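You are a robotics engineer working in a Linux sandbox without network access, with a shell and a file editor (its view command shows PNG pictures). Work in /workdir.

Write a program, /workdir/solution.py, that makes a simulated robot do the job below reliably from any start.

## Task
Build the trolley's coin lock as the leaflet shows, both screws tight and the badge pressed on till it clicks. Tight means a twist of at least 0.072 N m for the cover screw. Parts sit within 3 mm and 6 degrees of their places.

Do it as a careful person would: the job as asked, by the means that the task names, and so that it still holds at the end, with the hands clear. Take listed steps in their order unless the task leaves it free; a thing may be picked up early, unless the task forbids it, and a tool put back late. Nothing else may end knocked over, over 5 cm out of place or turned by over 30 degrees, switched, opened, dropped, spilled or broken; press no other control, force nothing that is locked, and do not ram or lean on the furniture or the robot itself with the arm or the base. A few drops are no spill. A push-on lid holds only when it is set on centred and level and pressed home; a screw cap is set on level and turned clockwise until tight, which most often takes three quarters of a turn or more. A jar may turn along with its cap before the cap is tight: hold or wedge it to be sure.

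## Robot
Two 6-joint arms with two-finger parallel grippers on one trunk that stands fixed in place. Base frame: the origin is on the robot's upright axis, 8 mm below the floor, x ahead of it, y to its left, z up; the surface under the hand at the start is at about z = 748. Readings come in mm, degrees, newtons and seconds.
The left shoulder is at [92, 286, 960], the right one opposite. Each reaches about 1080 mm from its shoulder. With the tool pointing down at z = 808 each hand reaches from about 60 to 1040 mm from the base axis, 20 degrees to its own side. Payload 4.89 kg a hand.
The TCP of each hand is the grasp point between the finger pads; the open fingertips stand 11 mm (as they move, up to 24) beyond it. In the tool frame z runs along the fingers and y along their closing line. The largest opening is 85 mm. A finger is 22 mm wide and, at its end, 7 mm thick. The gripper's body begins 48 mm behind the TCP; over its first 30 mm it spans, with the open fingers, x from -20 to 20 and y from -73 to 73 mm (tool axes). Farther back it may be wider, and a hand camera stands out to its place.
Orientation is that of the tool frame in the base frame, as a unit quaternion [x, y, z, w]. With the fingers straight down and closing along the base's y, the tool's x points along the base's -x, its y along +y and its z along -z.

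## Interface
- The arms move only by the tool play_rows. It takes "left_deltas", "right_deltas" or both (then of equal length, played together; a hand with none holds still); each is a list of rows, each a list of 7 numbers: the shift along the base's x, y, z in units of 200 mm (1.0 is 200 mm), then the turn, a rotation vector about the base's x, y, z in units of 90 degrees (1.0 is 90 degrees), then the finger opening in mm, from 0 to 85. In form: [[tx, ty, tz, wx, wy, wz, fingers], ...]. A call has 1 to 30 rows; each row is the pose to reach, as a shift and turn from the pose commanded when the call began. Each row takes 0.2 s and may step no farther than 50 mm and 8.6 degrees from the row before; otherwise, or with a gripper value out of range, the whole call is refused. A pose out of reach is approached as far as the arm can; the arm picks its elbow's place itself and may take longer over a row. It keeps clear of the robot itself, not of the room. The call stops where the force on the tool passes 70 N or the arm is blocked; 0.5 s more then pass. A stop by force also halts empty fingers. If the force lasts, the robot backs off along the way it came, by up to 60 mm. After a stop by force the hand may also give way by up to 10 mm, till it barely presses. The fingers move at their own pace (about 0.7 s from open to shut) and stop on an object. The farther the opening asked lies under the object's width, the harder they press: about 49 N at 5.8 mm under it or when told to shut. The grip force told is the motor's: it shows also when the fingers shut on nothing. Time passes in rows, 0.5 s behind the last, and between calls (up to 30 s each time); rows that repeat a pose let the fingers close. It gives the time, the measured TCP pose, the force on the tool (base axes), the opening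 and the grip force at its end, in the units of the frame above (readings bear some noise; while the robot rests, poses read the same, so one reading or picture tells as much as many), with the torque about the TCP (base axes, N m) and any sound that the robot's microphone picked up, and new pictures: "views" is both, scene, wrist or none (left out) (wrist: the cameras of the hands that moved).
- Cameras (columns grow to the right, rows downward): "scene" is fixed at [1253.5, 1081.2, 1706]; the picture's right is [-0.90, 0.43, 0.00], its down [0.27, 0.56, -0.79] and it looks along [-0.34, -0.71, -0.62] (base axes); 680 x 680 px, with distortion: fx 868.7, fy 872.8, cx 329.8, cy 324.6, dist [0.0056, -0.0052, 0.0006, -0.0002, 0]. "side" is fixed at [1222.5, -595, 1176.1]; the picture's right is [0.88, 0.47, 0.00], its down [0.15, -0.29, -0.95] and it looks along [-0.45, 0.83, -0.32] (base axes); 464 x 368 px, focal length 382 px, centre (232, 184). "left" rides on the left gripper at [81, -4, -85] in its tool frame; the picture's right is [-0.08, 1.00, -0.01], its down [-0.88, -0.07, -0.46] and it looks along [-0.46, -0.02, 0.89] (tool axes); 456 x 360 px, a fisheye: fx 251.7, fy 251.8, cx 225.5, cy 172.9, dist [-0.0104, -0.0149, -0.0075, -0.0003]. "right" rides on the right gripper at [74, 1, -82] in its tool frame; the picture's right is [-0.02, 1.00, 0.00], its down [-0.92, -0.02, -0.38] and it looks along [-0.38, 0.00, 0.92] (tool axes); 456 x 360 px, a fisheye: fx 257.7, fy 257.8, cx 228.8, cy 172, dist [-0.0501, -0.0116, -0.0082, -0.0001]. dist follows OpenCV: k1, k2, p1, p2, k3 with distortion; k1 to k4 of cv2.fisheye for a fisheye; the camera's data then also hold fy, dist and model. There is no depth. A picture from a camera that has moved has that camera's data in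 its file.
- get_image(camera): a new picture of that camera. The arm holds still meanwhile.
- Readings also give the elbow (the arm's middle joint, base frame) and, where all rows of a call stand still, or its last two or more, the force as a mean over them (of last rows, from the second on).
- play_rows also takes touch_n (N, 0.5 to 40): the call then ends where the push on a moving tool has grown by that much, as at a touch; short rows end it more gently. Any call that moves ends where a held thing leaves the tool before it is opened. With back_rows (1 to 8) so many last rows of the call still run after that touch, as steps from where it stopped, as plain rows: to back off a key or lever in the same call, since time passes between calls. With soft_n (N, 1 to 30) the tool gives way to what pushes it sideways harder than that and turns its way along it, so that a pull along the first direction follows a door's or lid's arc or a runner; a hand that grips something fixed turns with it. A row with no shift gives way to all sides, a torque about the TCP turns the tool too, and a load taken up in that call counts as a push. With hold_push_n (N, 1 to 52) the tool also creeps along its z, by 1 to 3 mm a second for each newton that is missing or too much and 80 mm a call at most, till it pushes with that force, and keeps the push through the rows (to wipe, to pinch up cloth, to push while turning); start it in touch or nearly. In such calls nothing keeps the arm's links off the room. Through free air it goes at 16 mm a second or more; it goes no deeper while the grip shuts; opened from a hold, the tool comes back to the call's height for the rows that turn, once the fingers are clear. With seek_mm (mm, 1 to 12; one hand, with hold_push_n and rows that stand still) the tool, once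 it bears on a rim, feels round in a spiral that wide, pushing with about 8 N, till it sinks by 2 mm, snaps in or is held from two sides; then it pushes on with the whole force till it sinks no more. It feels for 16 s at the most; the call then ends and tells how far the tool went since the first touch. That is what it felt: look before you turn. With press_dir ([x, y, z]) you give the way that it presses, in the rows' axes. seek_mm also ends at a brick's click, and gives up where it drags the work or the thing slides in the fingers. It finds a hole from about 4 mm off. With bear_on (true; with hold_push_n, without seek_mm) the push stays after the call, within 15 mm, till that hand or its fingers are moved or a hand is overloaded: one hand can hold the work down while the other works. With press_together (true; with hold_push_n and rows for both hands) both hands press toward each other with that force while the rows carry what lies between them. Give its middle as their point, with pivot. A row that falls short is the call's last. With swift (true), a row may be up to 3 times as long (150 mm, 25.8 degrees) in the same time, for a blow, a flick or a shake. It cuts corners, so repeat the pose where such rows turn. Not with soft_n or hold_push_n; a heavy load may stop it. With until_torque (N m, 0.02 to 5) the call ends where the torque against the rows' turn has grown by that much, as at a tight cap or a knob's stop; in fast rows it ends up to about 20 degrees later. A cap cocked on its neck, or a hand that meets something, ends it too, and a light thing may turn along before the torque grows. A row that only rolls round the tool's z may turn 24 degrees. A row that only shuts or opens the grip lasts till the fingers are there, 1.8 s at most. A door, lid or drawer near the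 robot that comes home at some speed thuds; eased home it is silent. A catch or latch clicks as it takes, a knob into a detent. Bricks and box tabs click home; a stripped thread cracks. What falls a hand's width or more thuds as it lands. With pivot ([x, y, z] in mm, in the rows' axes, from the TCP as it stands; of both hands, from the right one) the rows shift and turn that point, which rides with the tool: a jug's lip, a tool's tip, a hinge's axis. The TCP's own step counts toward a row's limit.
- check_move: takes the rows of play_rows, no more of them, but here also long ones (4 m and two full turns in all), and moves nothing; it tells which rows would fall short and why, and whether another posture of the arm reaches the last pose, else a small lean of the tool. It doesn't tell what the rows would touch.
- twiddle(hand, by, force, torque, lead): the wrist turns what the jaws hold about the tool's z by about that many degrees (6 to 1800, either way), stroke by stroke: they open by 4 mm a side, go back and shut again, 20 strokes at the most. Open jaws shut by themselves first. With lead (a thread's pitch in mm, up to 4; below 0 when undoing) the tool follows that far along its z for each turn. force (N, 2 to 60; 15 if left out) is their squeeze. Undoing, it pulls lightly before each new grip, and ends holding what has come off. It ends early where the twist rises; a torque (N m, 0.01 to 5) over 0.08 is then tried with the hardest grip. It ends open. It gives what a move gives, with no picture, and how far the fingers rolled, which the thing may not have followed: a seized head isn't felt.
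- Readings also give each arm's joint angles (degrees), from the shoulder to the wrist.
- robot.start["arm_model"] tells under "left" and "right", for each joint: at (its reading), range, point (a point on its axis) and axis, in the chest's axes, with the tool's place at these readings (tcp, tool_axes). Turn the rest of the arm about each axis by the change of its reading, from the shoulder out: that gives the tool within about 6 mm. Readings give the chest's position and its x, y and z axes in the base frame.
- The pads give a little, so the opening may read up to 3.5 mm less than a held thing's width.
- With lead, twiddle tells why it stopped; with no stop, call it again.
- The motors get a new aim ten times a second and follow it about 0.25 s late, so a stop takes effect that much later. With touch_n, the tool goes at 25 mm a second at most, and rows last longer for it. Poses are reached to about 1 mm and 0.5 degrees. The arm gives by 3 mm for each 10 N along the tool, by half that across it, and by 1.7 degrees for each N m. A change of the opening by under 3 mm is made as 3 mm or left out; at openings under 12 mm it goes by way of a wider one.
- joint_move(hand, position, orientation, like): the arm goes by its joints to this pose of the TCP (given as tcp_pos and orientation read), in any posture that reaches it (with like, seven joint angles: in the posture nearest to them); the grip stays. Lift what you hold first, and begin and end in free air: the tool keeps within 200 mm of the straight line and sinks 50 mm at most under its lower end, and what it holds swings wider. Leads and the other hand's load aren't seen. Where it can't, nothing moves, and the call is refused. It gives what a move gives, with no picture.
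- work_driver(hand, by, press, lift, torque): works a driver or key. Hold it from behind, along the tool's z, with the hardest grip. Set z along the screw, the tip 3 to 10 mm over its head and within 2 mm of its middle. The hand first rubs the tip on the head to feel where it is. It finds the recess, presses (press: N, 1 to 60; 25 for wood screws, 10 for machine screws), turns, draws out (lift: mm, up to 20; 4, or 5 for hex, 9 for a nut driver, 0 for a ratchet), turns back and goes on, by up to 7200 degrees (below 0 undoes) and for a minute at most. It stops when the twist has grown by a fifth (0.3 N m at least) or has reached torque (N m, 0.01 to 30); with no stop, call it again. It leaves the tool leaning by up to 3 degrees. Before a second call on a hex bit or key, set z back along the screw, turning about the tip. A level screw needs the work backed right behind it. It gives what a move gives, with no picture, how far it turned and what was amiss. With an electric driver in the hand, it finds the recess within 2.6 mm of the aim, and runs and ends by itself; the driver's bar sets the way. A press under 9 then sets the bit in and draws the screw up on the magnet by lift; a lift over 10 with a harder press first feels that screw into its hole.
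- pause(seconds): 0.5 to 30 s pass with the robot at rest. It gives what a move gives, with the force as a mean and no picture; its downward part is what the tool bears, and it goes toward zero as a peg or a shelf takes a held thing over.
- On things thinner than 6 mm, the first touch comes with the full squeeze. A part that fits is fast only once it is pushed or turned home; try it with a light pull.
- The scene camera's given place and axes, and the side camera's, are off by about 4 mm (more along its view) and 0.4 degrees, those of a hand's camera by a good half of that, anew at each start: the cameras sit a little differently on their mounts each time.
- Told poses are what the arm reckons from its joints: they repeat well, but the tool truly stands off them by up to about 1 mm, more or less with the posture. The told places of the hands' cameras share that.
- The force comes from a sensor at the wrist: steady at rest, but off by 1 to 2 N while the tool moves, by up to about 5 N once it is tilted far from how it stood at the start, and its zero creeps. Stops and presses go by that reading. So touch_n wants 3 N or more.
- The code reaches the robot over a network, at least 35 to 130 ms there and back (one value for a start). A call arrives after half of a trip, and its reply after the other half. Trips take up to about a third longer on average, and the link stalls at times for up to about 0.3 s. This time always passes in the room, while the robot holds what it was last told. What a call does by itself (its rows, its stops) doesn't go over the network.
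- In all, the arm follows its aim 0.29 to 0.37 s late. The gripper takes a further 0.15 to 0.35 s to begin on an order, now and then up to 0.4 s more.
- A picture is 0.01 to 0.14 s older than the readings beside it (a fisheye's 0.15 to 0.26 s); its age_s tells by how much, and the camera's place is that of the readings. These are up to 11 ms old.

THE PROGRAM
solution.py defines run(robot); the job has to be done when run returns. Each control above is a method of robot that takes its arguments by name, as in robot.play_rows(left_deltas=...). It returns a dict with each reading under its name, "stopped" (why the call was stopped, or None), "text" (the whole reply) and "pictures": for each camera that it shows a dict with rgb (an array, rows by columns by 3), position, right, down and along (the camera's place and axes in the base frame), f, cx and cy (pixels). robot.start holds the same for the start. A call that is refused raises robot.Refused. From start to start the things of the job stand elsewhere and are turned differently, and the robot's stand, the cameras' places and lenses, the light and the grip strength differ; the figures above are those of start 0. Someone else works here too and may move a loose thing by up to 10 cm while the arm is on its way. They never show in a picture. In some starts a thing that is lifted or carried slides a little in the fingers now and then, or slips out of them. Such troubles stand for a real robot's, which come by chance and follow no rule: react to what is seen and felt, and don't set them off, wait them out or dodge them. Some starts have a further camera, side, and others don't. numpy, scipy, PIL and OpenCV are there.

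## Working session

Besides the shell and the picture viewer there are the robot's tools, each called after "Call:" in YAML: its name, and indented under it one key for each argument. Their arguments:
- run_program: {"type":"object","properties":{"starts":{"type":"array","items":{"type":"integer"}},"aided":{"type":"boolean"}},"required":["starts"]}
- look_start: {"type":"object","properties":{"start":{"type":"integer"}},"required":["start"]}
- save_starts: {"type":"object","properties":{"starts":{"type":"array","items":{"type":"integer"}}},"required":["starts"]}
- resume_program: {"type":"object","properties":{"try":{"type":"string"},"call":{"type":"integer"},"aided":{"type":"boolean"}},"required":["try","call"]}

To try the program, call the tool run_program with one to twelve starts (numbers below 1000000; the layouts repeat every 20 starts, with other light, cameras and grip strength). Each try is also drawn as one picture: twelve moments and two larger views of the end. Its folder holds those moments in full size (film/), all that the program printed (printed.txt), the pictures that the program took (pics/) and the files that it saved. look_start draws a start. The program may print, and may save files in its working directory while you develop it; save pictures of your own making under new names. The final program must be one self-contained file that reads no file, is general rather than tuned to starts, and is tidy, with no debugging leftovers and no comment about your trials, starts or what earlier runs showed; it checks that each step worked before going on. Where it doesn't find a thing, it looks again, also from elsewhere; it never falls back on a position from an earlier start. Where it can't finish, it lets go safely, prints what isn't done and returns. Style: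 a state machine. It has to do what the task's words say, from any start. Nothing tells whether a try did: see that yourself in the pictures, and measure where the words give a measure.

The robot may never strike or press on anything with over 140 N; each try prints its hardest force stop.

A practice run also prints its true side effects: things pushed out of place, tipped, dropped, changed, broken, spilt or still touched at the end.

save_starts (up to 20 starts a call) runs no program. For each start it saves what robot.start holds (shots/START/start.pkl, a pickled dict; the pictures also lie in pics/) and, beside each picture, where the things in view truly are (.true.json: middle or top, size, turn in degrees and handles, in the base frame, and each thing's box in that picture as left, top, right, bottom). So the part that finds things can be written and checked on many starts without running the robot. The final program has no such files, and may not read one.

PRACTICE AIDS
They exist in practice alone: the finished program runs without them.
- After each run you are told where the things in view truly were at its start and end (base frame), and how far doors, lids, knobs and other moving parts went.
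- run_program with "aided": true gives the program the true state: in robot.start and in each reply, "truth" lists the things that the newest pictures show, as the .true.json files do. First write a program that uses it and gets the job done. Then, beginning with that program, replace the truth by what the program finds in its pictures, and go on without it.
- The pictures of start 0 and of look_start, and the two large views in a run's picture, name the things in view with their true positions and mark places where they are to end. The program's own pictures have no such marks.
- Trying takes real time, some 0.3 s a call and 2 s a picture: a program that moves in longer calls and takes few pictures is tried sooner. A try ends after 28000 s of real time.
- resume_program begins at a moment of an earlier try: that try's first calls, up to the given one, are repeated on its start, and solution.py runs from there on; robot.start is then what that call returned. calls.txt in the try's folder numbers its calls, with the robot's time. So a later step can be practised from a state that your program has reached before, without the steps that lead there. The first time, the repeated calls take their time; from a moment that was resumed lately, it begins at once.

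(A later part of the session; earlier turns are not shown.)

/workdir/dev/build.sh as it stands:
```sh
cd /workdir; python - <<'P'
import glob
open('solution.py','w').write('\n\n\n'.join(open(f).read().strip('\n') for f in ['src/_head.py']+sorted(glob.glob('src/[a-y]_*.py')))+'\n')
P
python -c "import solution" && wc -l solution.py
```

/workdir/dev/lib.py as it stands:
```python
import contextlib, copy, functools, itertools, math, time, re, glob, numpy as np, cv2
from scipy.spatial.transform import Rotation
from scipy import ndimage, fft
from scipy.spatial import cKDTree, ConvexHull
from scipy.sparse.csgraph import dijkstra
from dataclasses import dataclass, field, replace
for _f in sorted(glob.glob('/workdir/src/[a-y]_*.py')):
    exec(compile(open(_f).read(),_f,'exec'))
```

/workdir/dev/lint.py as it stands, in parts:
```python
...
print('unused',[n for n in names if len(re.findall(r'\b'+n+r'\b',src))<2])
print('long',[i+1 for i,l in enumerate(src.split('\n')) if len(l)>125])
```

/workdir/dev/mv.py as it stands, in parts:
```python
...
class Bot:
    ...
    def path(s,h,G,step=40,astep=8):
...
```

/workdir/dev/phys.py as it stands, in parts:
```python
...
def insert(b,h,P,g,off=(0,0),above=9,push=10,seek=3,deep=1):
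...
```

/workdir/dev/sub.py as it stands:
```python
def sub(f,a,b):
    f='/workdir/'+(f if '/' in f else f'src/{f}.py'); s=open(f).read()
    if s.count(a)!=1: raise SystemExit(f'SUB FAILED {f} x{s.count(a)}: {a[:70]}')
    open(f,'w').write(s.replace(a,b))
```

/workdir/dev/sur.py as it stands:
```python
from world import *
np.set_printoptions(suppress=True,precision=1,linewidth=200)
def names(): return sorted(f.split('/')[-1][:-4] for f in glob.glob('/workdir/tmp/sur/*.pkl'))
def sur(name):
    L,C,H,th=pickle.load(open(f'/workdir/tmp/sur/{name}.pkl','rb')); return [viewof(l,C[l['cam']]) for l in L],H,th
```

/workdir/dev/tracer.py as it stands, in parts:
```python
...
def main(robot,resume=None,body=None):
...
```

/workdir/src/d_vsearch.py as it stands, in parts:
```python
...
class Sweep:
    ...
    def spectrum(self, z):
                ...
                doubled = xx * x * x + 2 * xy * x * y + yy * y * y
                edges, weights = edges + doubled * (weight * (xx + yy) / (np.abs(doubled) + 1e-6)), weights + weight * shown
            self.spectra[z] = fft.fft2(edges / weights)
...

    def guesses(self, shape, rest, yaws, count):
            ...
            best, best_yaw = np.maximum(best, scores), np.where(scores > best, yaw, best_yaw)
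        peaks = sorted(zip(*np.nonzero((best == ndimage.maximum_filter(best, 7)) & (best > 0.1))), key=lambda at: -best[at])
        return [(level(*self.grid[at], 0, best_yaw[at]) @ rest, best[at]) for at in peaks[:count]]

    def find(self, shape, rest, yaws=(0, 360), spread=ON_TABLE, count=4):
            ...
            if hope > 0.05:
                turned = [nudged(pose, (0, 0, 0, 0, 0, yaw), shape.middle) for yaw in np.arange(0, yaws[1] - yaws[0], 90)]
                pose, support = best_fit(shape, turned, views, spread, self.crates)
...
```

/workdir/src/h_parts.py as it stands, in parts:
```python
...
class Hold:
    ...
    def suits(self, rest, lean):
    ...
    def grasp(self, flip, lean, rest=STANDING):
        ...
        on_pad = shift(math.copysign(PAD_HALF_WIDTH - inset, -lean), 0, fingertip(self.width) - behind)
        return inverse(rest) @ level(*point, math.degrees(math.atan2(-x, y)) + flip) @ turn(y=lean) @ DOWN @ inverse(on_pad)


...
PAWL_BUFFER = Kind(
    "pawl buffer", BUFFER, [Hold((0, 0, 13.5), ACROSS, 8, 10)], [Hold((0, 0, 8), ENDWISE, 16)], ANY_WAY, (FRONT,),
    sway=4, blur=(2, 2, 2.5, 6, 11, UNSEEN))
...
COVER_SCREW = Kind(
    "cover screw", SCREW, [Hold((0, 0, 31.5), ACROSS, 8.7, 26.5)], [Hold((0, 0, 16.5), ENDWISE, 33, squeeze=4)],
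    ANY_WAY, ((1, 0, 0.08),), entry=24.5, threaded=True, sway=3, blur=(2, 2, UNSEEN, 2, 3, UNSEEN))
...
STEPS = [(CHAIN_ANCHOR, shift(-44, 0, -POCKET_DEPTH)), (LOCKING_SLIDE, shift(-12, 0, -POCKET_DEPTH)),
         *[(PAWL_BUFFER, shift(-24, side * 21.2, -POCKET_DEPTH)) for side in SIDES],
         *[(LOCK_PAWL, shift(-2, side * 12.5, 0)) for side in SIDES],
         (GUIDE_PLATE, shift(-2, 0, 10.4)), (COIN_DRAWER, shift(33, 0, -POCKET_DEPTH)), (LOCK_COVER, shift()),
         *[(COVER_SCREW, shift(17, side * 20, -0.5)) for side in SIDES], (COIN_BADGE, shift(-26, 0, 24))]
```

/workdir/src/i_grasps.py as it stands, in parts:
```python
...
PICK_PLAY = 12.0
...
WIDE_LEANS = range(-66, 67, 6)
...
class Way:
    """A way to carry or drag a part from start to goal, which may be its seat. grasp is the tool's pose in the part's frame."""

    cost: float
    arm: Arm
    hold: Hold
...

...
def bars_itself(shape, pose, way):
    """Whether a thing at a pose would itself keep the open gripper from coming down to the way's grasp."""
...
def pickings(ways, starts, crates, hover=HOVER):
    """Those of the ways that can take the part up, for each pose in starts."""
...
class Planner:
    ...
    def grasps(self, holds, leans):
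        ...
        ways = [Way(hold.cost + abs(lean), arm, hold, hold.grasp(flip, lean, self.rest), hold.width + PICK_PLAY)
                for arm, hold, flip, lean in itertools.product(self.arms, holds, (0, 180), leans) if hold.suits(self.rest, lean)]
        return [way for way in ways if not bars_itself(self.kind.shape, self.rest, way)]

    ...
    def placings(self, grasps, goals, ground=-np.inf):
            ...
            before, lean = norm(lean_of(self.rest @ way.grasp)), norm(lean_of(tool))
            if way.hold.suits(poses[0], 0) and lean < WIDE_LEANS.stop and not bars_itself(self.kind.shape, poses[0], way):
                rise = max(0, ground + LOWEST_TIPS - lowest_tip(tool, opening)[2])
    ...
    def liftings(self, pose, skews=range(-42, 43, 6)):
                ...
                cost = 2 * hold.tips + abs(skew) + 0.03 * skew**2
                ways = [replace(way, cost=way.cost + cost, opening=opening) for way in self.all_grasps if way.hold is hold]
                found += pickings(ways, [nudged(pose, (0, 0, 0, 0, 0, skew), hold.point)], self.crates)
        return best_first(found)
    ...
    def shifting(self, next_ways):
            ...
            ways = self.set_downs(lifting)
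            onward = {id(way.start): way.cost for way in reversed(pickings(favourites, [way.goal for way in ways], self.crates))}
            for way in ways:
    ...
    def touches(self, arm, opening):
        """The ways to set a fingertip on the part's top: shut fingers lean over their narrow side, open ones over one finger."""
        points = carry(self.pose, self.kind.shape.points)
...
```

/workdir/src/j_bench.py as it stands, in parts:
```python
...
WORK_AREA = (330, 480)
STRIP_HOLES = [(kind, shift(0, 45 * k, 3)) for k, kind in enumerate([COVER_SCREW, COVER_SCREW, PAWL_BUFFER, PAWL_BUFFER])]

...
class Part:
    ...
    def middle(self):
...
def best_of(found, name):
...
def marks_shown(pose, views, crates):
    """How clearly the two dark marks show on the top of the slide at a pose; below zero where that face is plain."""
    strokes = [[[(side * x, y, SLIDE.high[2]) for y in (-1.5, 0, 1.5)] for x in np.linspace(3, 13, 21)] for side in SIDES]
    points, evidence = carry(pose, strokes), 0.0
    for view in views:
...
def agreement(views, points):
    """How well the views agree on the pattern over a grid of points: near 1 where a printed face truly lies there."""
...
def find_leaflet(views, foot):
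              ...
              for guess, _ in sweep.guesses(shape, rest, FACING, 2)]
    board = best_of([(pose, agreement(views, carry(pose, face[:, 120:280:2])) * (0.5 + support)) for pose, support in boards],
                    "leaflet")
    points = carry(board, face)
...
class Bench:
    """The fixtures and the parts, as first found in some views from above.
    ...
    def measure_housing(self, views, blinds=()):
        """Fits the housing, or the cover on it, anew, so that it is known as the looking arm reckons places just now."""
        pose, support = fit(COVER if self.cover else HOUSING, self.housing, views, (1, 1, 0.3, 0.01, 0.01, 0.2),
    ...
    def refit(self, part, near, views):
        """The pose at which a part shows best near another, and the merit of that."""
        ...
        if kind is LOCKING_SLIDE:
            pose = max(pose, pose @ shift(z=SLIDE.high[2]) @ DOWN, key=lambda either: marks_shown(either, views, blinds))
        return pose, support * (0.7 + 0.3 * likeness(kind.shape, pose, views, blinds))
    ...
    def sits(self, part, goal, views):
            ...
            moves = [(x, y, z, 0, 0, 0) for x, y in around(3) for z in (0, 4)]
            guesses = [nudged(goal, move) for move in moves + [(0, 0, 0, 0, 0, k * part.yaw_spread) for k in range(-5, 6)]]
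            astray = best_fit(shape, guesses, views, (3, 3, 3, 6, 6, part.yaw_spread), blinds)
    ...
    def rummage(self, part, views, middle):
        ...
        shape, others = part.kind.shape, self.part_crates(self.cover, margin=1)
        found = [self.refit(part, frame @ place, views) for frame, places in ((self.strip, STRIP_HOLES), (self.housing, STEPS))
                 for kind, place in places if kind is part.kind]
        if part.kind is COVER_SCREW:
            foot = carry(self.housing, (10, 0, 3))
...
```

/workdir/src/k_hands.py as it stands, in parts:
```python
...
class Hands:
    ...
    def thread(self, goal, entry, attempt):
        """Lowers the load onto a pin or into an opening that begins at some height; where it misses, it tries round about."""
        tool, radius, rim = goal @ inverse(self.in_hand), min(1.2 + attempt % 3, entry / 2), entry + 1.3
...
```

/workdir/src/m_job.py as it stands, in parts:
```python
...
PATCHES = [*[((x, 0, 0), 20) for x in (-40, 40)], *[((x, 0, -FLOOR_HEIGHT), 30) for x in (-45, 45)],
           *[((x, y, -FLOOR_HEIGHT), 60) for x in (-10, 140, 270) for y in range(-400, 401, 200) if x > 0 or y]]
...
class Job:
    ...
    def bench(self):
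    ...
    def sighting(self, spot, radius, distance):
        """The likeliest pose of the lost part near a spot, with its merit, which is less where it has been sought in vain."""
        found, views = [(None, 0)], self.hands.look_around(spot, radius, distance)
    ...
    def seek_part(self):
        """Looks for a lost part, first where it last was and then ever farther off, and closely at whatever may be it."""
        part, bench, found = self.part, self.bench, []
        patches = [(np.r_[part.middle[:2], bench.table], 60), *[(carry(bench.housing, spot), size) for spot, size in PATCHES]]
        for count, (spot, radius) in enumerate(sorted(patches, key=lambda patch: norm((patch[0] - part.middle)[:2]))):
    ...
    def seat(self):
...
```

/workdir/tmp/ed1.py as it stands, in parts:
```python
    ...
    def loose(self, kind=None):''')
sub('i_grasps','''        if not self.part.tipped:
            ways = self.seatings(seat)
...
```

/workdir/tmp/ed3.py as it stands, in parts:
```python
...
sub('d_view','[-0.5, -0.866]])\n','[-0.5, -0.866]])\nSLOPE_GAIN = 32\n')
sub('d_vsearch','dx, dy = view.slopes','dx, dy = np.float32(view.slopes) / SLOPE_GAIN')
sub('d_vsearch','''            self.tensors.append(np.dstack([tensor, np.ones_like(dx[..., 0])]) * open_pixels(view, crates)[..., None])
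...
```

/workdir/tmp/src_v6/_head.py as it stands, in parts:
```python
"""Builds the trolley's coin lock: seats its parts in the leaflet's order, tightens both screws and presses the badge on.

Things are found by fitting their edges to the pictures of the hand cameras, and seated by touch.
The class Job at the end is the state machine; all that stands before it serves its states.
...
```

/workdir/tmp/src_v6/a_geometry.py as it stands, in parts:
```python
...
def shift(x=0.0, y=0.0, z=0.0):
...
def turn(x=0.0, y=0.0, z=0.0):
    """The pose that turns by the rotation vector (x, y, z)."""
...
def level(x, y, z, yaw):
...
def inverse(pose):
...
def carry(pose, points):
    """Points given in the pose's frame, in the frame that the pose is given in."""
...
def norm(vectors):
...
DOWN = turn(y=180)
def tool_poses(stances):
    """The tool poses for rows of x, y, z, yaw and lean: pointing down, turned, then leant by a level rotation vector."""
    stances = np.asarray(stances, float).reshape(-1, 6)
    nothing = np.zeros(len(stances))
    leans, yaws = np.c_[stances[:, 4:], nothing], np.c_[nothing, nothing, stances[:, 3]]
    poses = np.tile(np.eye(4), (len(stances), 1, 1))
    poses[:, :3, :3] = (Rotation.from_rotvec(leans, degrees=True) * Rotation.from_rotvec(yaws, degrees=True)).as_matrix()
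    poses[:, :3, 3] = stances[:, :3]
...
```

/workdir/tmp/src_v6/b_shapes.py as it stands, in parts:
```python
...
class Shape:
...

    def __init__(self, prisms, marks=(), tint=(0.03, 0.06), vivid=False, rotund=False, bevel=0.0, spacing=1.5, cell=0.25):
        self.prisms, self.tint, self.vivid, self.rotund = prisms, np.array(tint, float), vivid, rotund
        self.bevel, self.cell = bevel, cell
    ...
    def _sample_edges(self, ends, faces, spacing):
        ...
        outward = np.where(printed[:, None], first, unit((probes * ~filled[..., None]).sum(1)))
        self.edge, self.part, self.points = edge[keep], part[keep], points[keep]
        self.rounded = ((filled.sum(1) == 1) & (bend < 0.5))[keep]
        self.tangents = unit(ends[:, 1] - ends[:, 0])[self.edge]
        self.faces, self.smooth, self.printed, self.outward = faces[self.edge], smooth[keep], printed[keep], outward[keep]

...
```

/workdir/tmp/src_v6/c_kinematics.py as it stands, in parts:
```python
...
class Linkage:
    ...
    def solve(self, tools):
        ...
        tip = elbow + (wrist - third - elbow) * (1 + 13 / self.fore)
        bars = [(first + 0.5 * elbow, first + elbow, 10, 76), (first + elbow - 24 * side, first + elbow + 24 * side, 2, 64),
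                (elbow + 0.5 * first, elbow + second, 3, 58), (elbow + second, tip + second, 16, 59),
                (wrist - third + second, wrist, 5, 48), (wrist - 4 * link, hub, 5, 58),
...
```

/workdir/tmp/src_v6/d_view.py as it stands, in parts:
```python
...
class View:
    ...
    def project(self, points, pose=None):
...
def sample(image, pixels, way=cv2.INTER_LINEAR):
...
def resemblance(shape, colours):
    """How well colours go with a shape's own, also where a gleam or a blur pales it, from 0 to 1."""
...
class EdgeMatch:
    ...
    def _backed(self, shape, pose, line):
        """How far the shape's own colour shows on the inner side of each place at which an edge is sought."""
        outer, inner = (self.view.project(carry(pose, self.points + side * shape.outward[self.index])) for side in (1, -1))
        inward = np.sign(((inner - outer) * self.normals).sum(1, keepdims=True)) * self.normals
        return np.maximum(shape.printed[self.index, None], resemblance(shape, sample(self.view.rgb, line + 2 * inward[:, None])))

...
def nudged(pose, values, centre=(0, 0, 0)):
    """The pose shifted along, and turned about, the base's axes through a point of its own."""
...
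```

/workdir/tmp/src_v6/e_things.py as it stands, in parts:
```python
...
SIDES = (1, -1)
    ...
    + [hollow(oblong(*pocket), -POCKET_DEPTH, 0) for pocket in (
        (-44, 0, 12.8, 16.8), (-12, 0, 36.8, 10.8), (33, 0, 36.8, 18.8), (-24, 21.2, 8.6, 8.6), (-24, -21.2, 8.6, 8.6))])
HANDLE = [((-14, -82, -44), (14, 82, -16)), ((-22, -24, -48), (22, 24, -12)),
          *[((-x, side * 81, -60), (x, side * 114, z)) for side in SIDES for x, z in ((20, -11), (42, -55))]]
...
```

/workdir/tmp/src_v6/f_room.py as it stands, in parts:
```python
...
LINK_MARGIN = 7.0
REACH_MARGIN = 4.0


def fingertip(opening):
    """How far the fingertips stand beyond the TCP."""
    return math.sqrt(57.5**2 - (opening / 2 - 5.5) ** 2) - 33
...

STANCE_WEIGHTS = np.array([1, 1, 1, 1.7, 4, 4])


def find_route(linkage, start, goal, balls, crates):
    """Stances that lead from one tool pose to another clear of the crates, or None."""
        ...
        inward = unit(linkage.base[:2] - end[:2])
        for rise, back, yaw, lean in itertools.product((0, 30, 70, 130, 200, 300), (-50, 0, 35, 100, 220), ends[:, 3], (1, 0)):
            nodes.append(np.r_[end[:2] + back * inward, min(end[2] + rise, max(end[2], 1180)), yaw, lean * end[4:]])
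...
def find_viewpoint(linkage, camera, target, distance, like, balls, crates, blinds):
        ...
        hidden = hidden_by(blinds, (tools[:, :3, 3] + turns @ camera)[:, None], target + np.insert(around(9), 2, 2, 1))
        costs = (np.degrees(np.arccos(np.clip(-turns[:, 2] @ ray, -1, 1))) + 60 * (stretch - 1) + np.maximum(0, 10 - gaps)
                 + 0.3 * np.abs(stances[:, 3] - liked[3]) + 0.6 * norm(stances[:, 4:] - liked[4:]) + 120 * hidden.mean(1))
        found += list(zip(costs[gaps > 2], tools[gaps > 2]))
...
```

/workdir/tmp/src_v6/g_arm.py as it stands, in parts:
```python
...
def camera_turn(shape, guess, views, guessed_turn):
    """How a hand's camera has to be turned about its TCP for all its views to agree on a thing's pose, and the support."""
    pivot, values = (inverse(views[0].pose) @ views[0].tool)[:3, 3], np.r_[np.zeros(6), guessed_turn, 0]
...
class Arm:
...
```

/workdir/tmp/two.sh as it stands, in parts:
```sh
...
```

```bash
cd /workdir && cp -r src tmp/src_v7 && python - <<'P'
import sys; sys.path.insert(0,'dev')
from sub import sub
sub('_head','''"""Builds the trolley's coin lock: seats its parts in the leaflet's order, tightens both screws and presses the badge on.

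Things''','''"""Builds the trolley's coin lock.

It seats the parts in the leaflet's order, tightens both screws with the electric driver and presses the badge on.
Things''')
sub('a_geometry','''"""The tool poses for rows of x, y, z, yaw and lean: pointing down, turned, then leant by a level rotation vector."""''','''"""Tool poses for rows of x, y, z, yaw and lean: pointing down, turned, then leant by a level rotation vector."""''')
sub('a_geometry','''    leans, yaws = np.c_[stances[:, 4:], nothing], np.c_[nothing, nothing, stances[:, 3]]
''','''    leans = Rotation.from_rotvec(np.c_[stances[:, 4:], nothing], degrees=True)
    yaws = Rotation.from_rotvec(np.c_[nothing, nothing, stances[:, 3]], degrees=True)
''')
sub('a_geometry',"(Rotation.from_rotvec(leans, degrees=True) * Rotation.from_rotvec(yaws, degrees=True)).as_matrix()","(leans * yaws).as_matrix()")
sub('b_shapes',"vivid=False, rotund=False, bevel=0.0, spacing=1.5, cell=0.25):","vivid=False, rotund=False, bevel=0.0,\n                 spacing=1.5, cell=0.25):")
sub('b_shapes',"        self.faces, self.smooth, self.printed, self.outward = faces[self.edge], smooth[keep], printed[keep], outward[keep]","        self.faces, self.outward = faces[self.edge], outward[keep]\n        self.smooth, self.printed = smooth[keep], printed[keep]")
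sub('b_shapes',"self.edge, self.part, self.points = edge[keep], part[keep], points[keep]","edge, self.points = edge[keep], points[keep]")
sub('b_shapes',"[:, 0])[self.edge]","[:, 0])[edge]")
sub('b_shapes',"faces[self.edge]","faces[edge]")
sub('c_kinematics',"10, 76), (first + elbow - 24","10, 76),\n                (first + elbow - 24")
sub('d_view','''        outer, inner = (self.view.project(carry(pose, self.points + side * shape.outward[self.index])) for side in (1, -1))
''','''        outward = shape.outward[self.index]
        outer, inner = (self.view.project(carry(pose, self.points + side * outward)) for side in (1, -1))
''')
sub('d_view',"        return np.maximum(shape.printed[self.index, None], resemblance(shape, sample(self.view.rgb, line + 2 * inward[:, None])))","        colours = sample(self.view.rgb, line + 2 * inward[:, None])\n        return np.maximum(shape.printed[self.index, None], resemblance(shape, colours))")
sub('d_vsearch',"                edges, weights = edges + doubled * (weight * (xx + yy) / (np.abs(doubled) + 1e-6)), weights + weight * shown","                edges = edges + doubled * (weight * (xx + yy) / (np.abs(doubled) + 1e-6))\n                weights = weights + weight * shown")
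sub('d_vsearch','''        peaks = sorted(zip(*np.nonzero((best == ndimage.maximum_filter(best, 7)) & (best > 0.1))), key=lambda at: -best[at])
''','''        summits = (best == ndimage.maximum_filter(best, 7)) & (best > 0.1)
        peaks = sorted(zip(*np.nonzero(summits)), key=lambda at: -best[at])
''')
sub('d_vsearch',"shape.middle) for yaw in np.arange(0, yaws[1] - yaws[0], 90)]","shape.middle) for yaw in range(0, np.ptp(yaws), 90)]")
sub('e_things',"(33, 0, 36.8, 18.8), (-24, 21.2","(33, 0, 36.8, 18.8),\n        (-24, 21.2")
sub('f_room','''        costs = (np.degrees(np.arccos(np.clip(-turns[:, 2] @ ray, -1, 1))) + 60 * (stretch - 1) + np.maximum(0, 10 - gaps)
                 + 0.3 * np.abs(stances[:, 3] - liked[3]) + 0.6 * norm(stances[:, 4:] - liked[4:]) + 120 * hidden.mean(1))''','''        slants = np.degrees(np.arccos(np.clip(-turns[:, 2] @ ray, -1, 1)))
        costs = (slants + 60 * (stretch - 1) + np.maximum(0, 10 - gaps) + 120 * hidden.mean(1)
                 + 0.3 * np.abs(stances[:, 3] - liked[3]) + 0.6 * norm(stances[:, 4:] - liked[4:]))''')
sub('f_room',"itertools.product((0, 30, 70, 130, 200, 300), (-50, 0, 35, 100, 220), ends","itertools.product(DETOURS_UP, DETOURS_BACK, ends")
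sub('f_room',"STANCE_WEIGHTS = np.array([1, 1, 1, 1.7, 4, 4])\n\n\n","")
sub('f_room',"REACH_MARGIN = 4.0\n","REACH_MARGIN = 4.0\nSTANCE_WEIGHTS = np.array([1, 1, 1, 1.7, 4, 4])\nDETOURS_UP = (0, 30, 70, 130, 200, 300)\nDETOURS_BACK = (-50, 0, 35, 100, 220)\n")
sub('g_arm','''"""How a hand's camera has to be turned about its TCP for all its views to agree on a thing's pose, and the support."""''','''"""The turn of a hand's camera about its TCP by which all its views agree on a thing's pose, and the support."""''')
sub('h_parts',"        return inverse(rest) @ level(*point, math.degrees(math.atan2(-x, y)) + flip) @ turn(y=lean) @ DOWN @ inverse(on_pad)","        yaw = math.degrees(math.atan2(-x, y)) + flip\n        return inverse(rest) @ level(*point, yaw) @ turn(y=lean) @ DOWN @ inverse(on_pad)")
sub('i_grasps','''    """A way to carry or drag a part from start to goal, which may be its seat. grasp is the tool's pose in the part's frame."""''','''    """A way to carry or drag a part from start to goal, which may be its seat.

    grasp is the tool's pose in the part's frame.
    """''')
sub('i_grasps',"(0, 180), leans) if hold.suits(self.rest, lean)]","(0, 180), leans)\n                if hold.suits(self.rest, lean)]")
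sub('i_grasps',"            if way.hold.suits(poses[0], 0) and lean < WIDE_LEANS.stop and not bars_itself(self.kind.shape, poses[0], way):","            fits = way.hold.suits(poses[0], 0) and lean < WIDE_LEANS.stop\n            if fits and not bars_itself(self.kind.shape, poses[0], way):")
sub('i_grasps',"opening=opening) for way in self.all_grasps if way.hold is hold]","opening=opening)\n                        for way in self.all_grasps if way.hold is hold]")
sub('i_grasps',"            onward = {id(way.start): way.cost for way in reversed(pickings(favourites, [way.goal for way in ways], self.crates))}","            sequels = pickings(favourites, [way.goal for way in ways], self.crates)\n            onward = {id(way.start): way.cost for way in reversed(sequels)}")
sub('i_grasps','''        """The ways to set a fingertip on the part's top: shut fingers lean over their narrow side, open ones over one finger."""''','''        """The ways to set a fingertip on the part's top.

        Shut fingers lean over their narrow side, open ones over one finger.
        """''')
sub('j_bench',"STRIP_HOLES = [(kind, shift(0, 45 * k, 3)) for k, kind in enumerate([COVER_SCREW, COVER_SCREW, PAWL_BUFFER, PAWL_BUFFER])]","STRIP_HOLES = [(kind, shift(0, 45 * k, 3)) for k, kind in enumerate(2 * [COVER_SCREW] + 2 * [PAWL_BUFFER])]")
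sub('j_bench',"for x in np.linspace(3, 13, 21)] for side in SIDES]","for x in np.linspace(3, 13, 21)]\n               for side in SIDES]")
sub('j_bench','''    board = best_of([(pose, agreement(views, carry(pose, face[:, 120:280:2])) * (0.5 + support)) for pose, support in boards],
                    "leaflet")''','''    board = best_of([(pose, agreement(views, carry(pose, face[:, 120:280:2])) * (0.5 + support))
                     for pose, support in boards], "leaflet")''')
sub('j_bench','''"""Fits the housing, or the cover on it, anew, so that it is known as the looking arm reckons places just now."""''','''"""Fits the housing, or the cover on it, anew, so that it is known as the looking arm now reckons places."""''')
sub('j_bench',"            pose = max(pose, pose @ shift(z=SLIDE.high[2]) @ DOWN, key=lambda either: marks_shown(either, views, blinds))","            overturned = pose @ shift(z=SLIDE.high[2]) @ DOWN\n            pose = max(pose, overturned, key=lambda either: marks_shown(either, views, blinds))")
sub('j_bench',"            guesses = [nudged(goal, move) for move in moves + [(0, 0, 0, 0, 0, k * part.yaw_spread) for k in range(-5, 6)]]","            moves += [(0, 0, 0, 0, 0, k * part.yaw_spread) for k in range(-5, 6)]\n            guesses = [nudged(goal, move) for move in moves]")
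sub('j_bench','''        found = [self.refit(part, frame @ place, views) for frame, places in ((self.strip, STRIP_HOLES), (self.housing, STEPS))
                 for kind''','''        found = [self.refit(part, frame @ place, views)
                 for frame, places in ((self.strip, STRIP_HOLES), (self.housing, STEPS))
                 for kind''')
sub('k_hands','''        """Lowers the load onto a pin or into an opening that begins at some height; where it misses, it tries round about."""''','''        """Lowers the load onto a pin or into an opening that begins at some height, trying round about if it misses."""''')
sub('m_job','''"""The likeliest pose of the lost part near a spot, with its merit, which is less where it has been sought in vain."""''','''"""The likeliest pose of the lost part near a spot, and its merit, which is less where it was sought in vain."""''')
sub('m_job','''"""Looks for a lost part, first where it last was and then ever farther off, and closely at whatever may be it."""''','''"""Looks for a lost part where it last was and then ever farther off, and closely at whatever may be it."""''')
sub('m_job',"        patches = [(np.r_[part.middle[:2], bench.table], 60), *[(carry(bench.housing, spot), size) for spot, size in PATCHES]]","        patches = [(np.r_[part.middle[:2], bench.table], 60)]\n        patches += [(carry(bench.housing, spot), radius) for spot, radius in PATCHES]")
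P
sed -i 's/len(l)>125/len(l)>120/' dev/lint.py; sh dev/build.sh && python dev/lint.py; cat > solution.py <<'P'
import sys; sys.path.insert(0,'/workdir/dev')
import tracer
tracer.DROP=dict(anchor=.2,slide=.25,buffer=.15,pawl=.2,plate=.3,drawer=.35,cover=.35,screw=.15,badge=.35)
def run(robot): tracer.main(robot)
P
cp solution.py tmp/sol_drop2.py; python -c "import solution"
```

```text
2272 solution.py
unused []
long [1843]
```

```bash
cd /workdir && python - <<'P'
import sys; sys.path.insert(0,'dev')
from sub import sub
sub('k_hands','''        if not max(1.2, way.hold.width - 5) < arm.width < way.opening - PICK_PLAY + 2.5 or arm.reading("finger_force") < 5:''','''        width_fits = max(1.2, way.hold.width - 5) < arm.width < way.opening - PICK_PLAY + 2.5
        if not width_fits or arm.reading("finger_force") < 5:''')
P
sh dev/build.sh && python dev/lint.py && cp solution.py tmp/solution_v8.py; cp tmp/sol_drop2.py solution.py; IDS="range(6)" V=1 sh tmp/two.sh tmp/rd.py; python - <<'P'
import sys; sys.path.insert(0,'/workdir/dev')
from sur import *
n=names()[-1]; V,H,t=sur(n); B=Bench(H,V); print(n,[p.known for p in B.parts])
P
```

```text
2273 solution.py
unused []
long []
0 screw [40 11] t85 dL105/60>60,dL-48/10>10,L93/6>6,L67/42>43 18s
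2 screw [ 52 124] t85 L103/24>24,L67/42>43 6s
4 cover [-71 149] t178 L76/0>0,L53/48>44,L92/0>0,L69/42>48,L0/0>0 40s
[0 0 1 0 1 1] 63.520026206970215
1 pawl [   0 -303] t90 R103/0>0,R92/54>36,R15/0>0,L4/3>3 8s
3 screw [ 27 -23] t85 NONE 49s
5 cover [-13 156] t178 L132/0>0,L70/48>44,L75/42>48,L0/0>0 23s
[0 1 0 0 2] 79.96771955490112
039_start141 [True, True, True, True, True, True, True, True, True, True, True, True]
```

```bash
cd /workdir && ls && cat solution.py | head -50 && cat dev/build.sh dev/res.sh && ls -d runs/* tries/* 2>/dev/null | tail -5
```

```text
dev
pics
runs
shots
solution.py
src
start0
tmp
import sys; sys.path.insert(0,'/workdir/dev')
import tracer
tracer.DROP=dict(anchor=.2,slide=.25,buffer=.15,pawl=.2,plate=.3,drawer=.35,cover=.35,screw=.15,badge=.35)
def run(robot): tracer.main(robot)
cd /workdir; python - <<'P'
import glob
open('solution.py','w').write('\n\n\n'.join(open(f).read().strip('\n') for f in ['src/_head.py']+sorted(glob.glob('src/[a-y]_*.py')))+'\n')
P
python -c "import solution" && wc -l solution.py
cat > /workdir/solution.py <<X
import sys; sys.path.insert(0,'/workdir/dev')
import tracer${3:+,exp}
def run(robot): tracer.main(robot${1:+,'/workdir/runs/$1/state$2.pkl'}${3:+,exp.$3})
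X
runs/045_start184
runs/046_start167
runs/046_start170
runs/046_start174
runs/046_start184
```

```bash
cd /workdir; wc -l src/*.py
```

```text
    20 src/_head.py
    83 src/a_geometry.py
   159 src/b_shapes.py
    68 src/c_kinematics.py
   201 src/d_view.py
   115 src/d_vsearch.py
    61 src/e_things.py
   132 src/f_room.py
   178 src/g_arm.py
   119 src/h_parts.py
   258 src/i_grasps.py
   313 src/j_bench.py
   216 src/k_hands.py
   324 src/m_job.py
  2247 total
```

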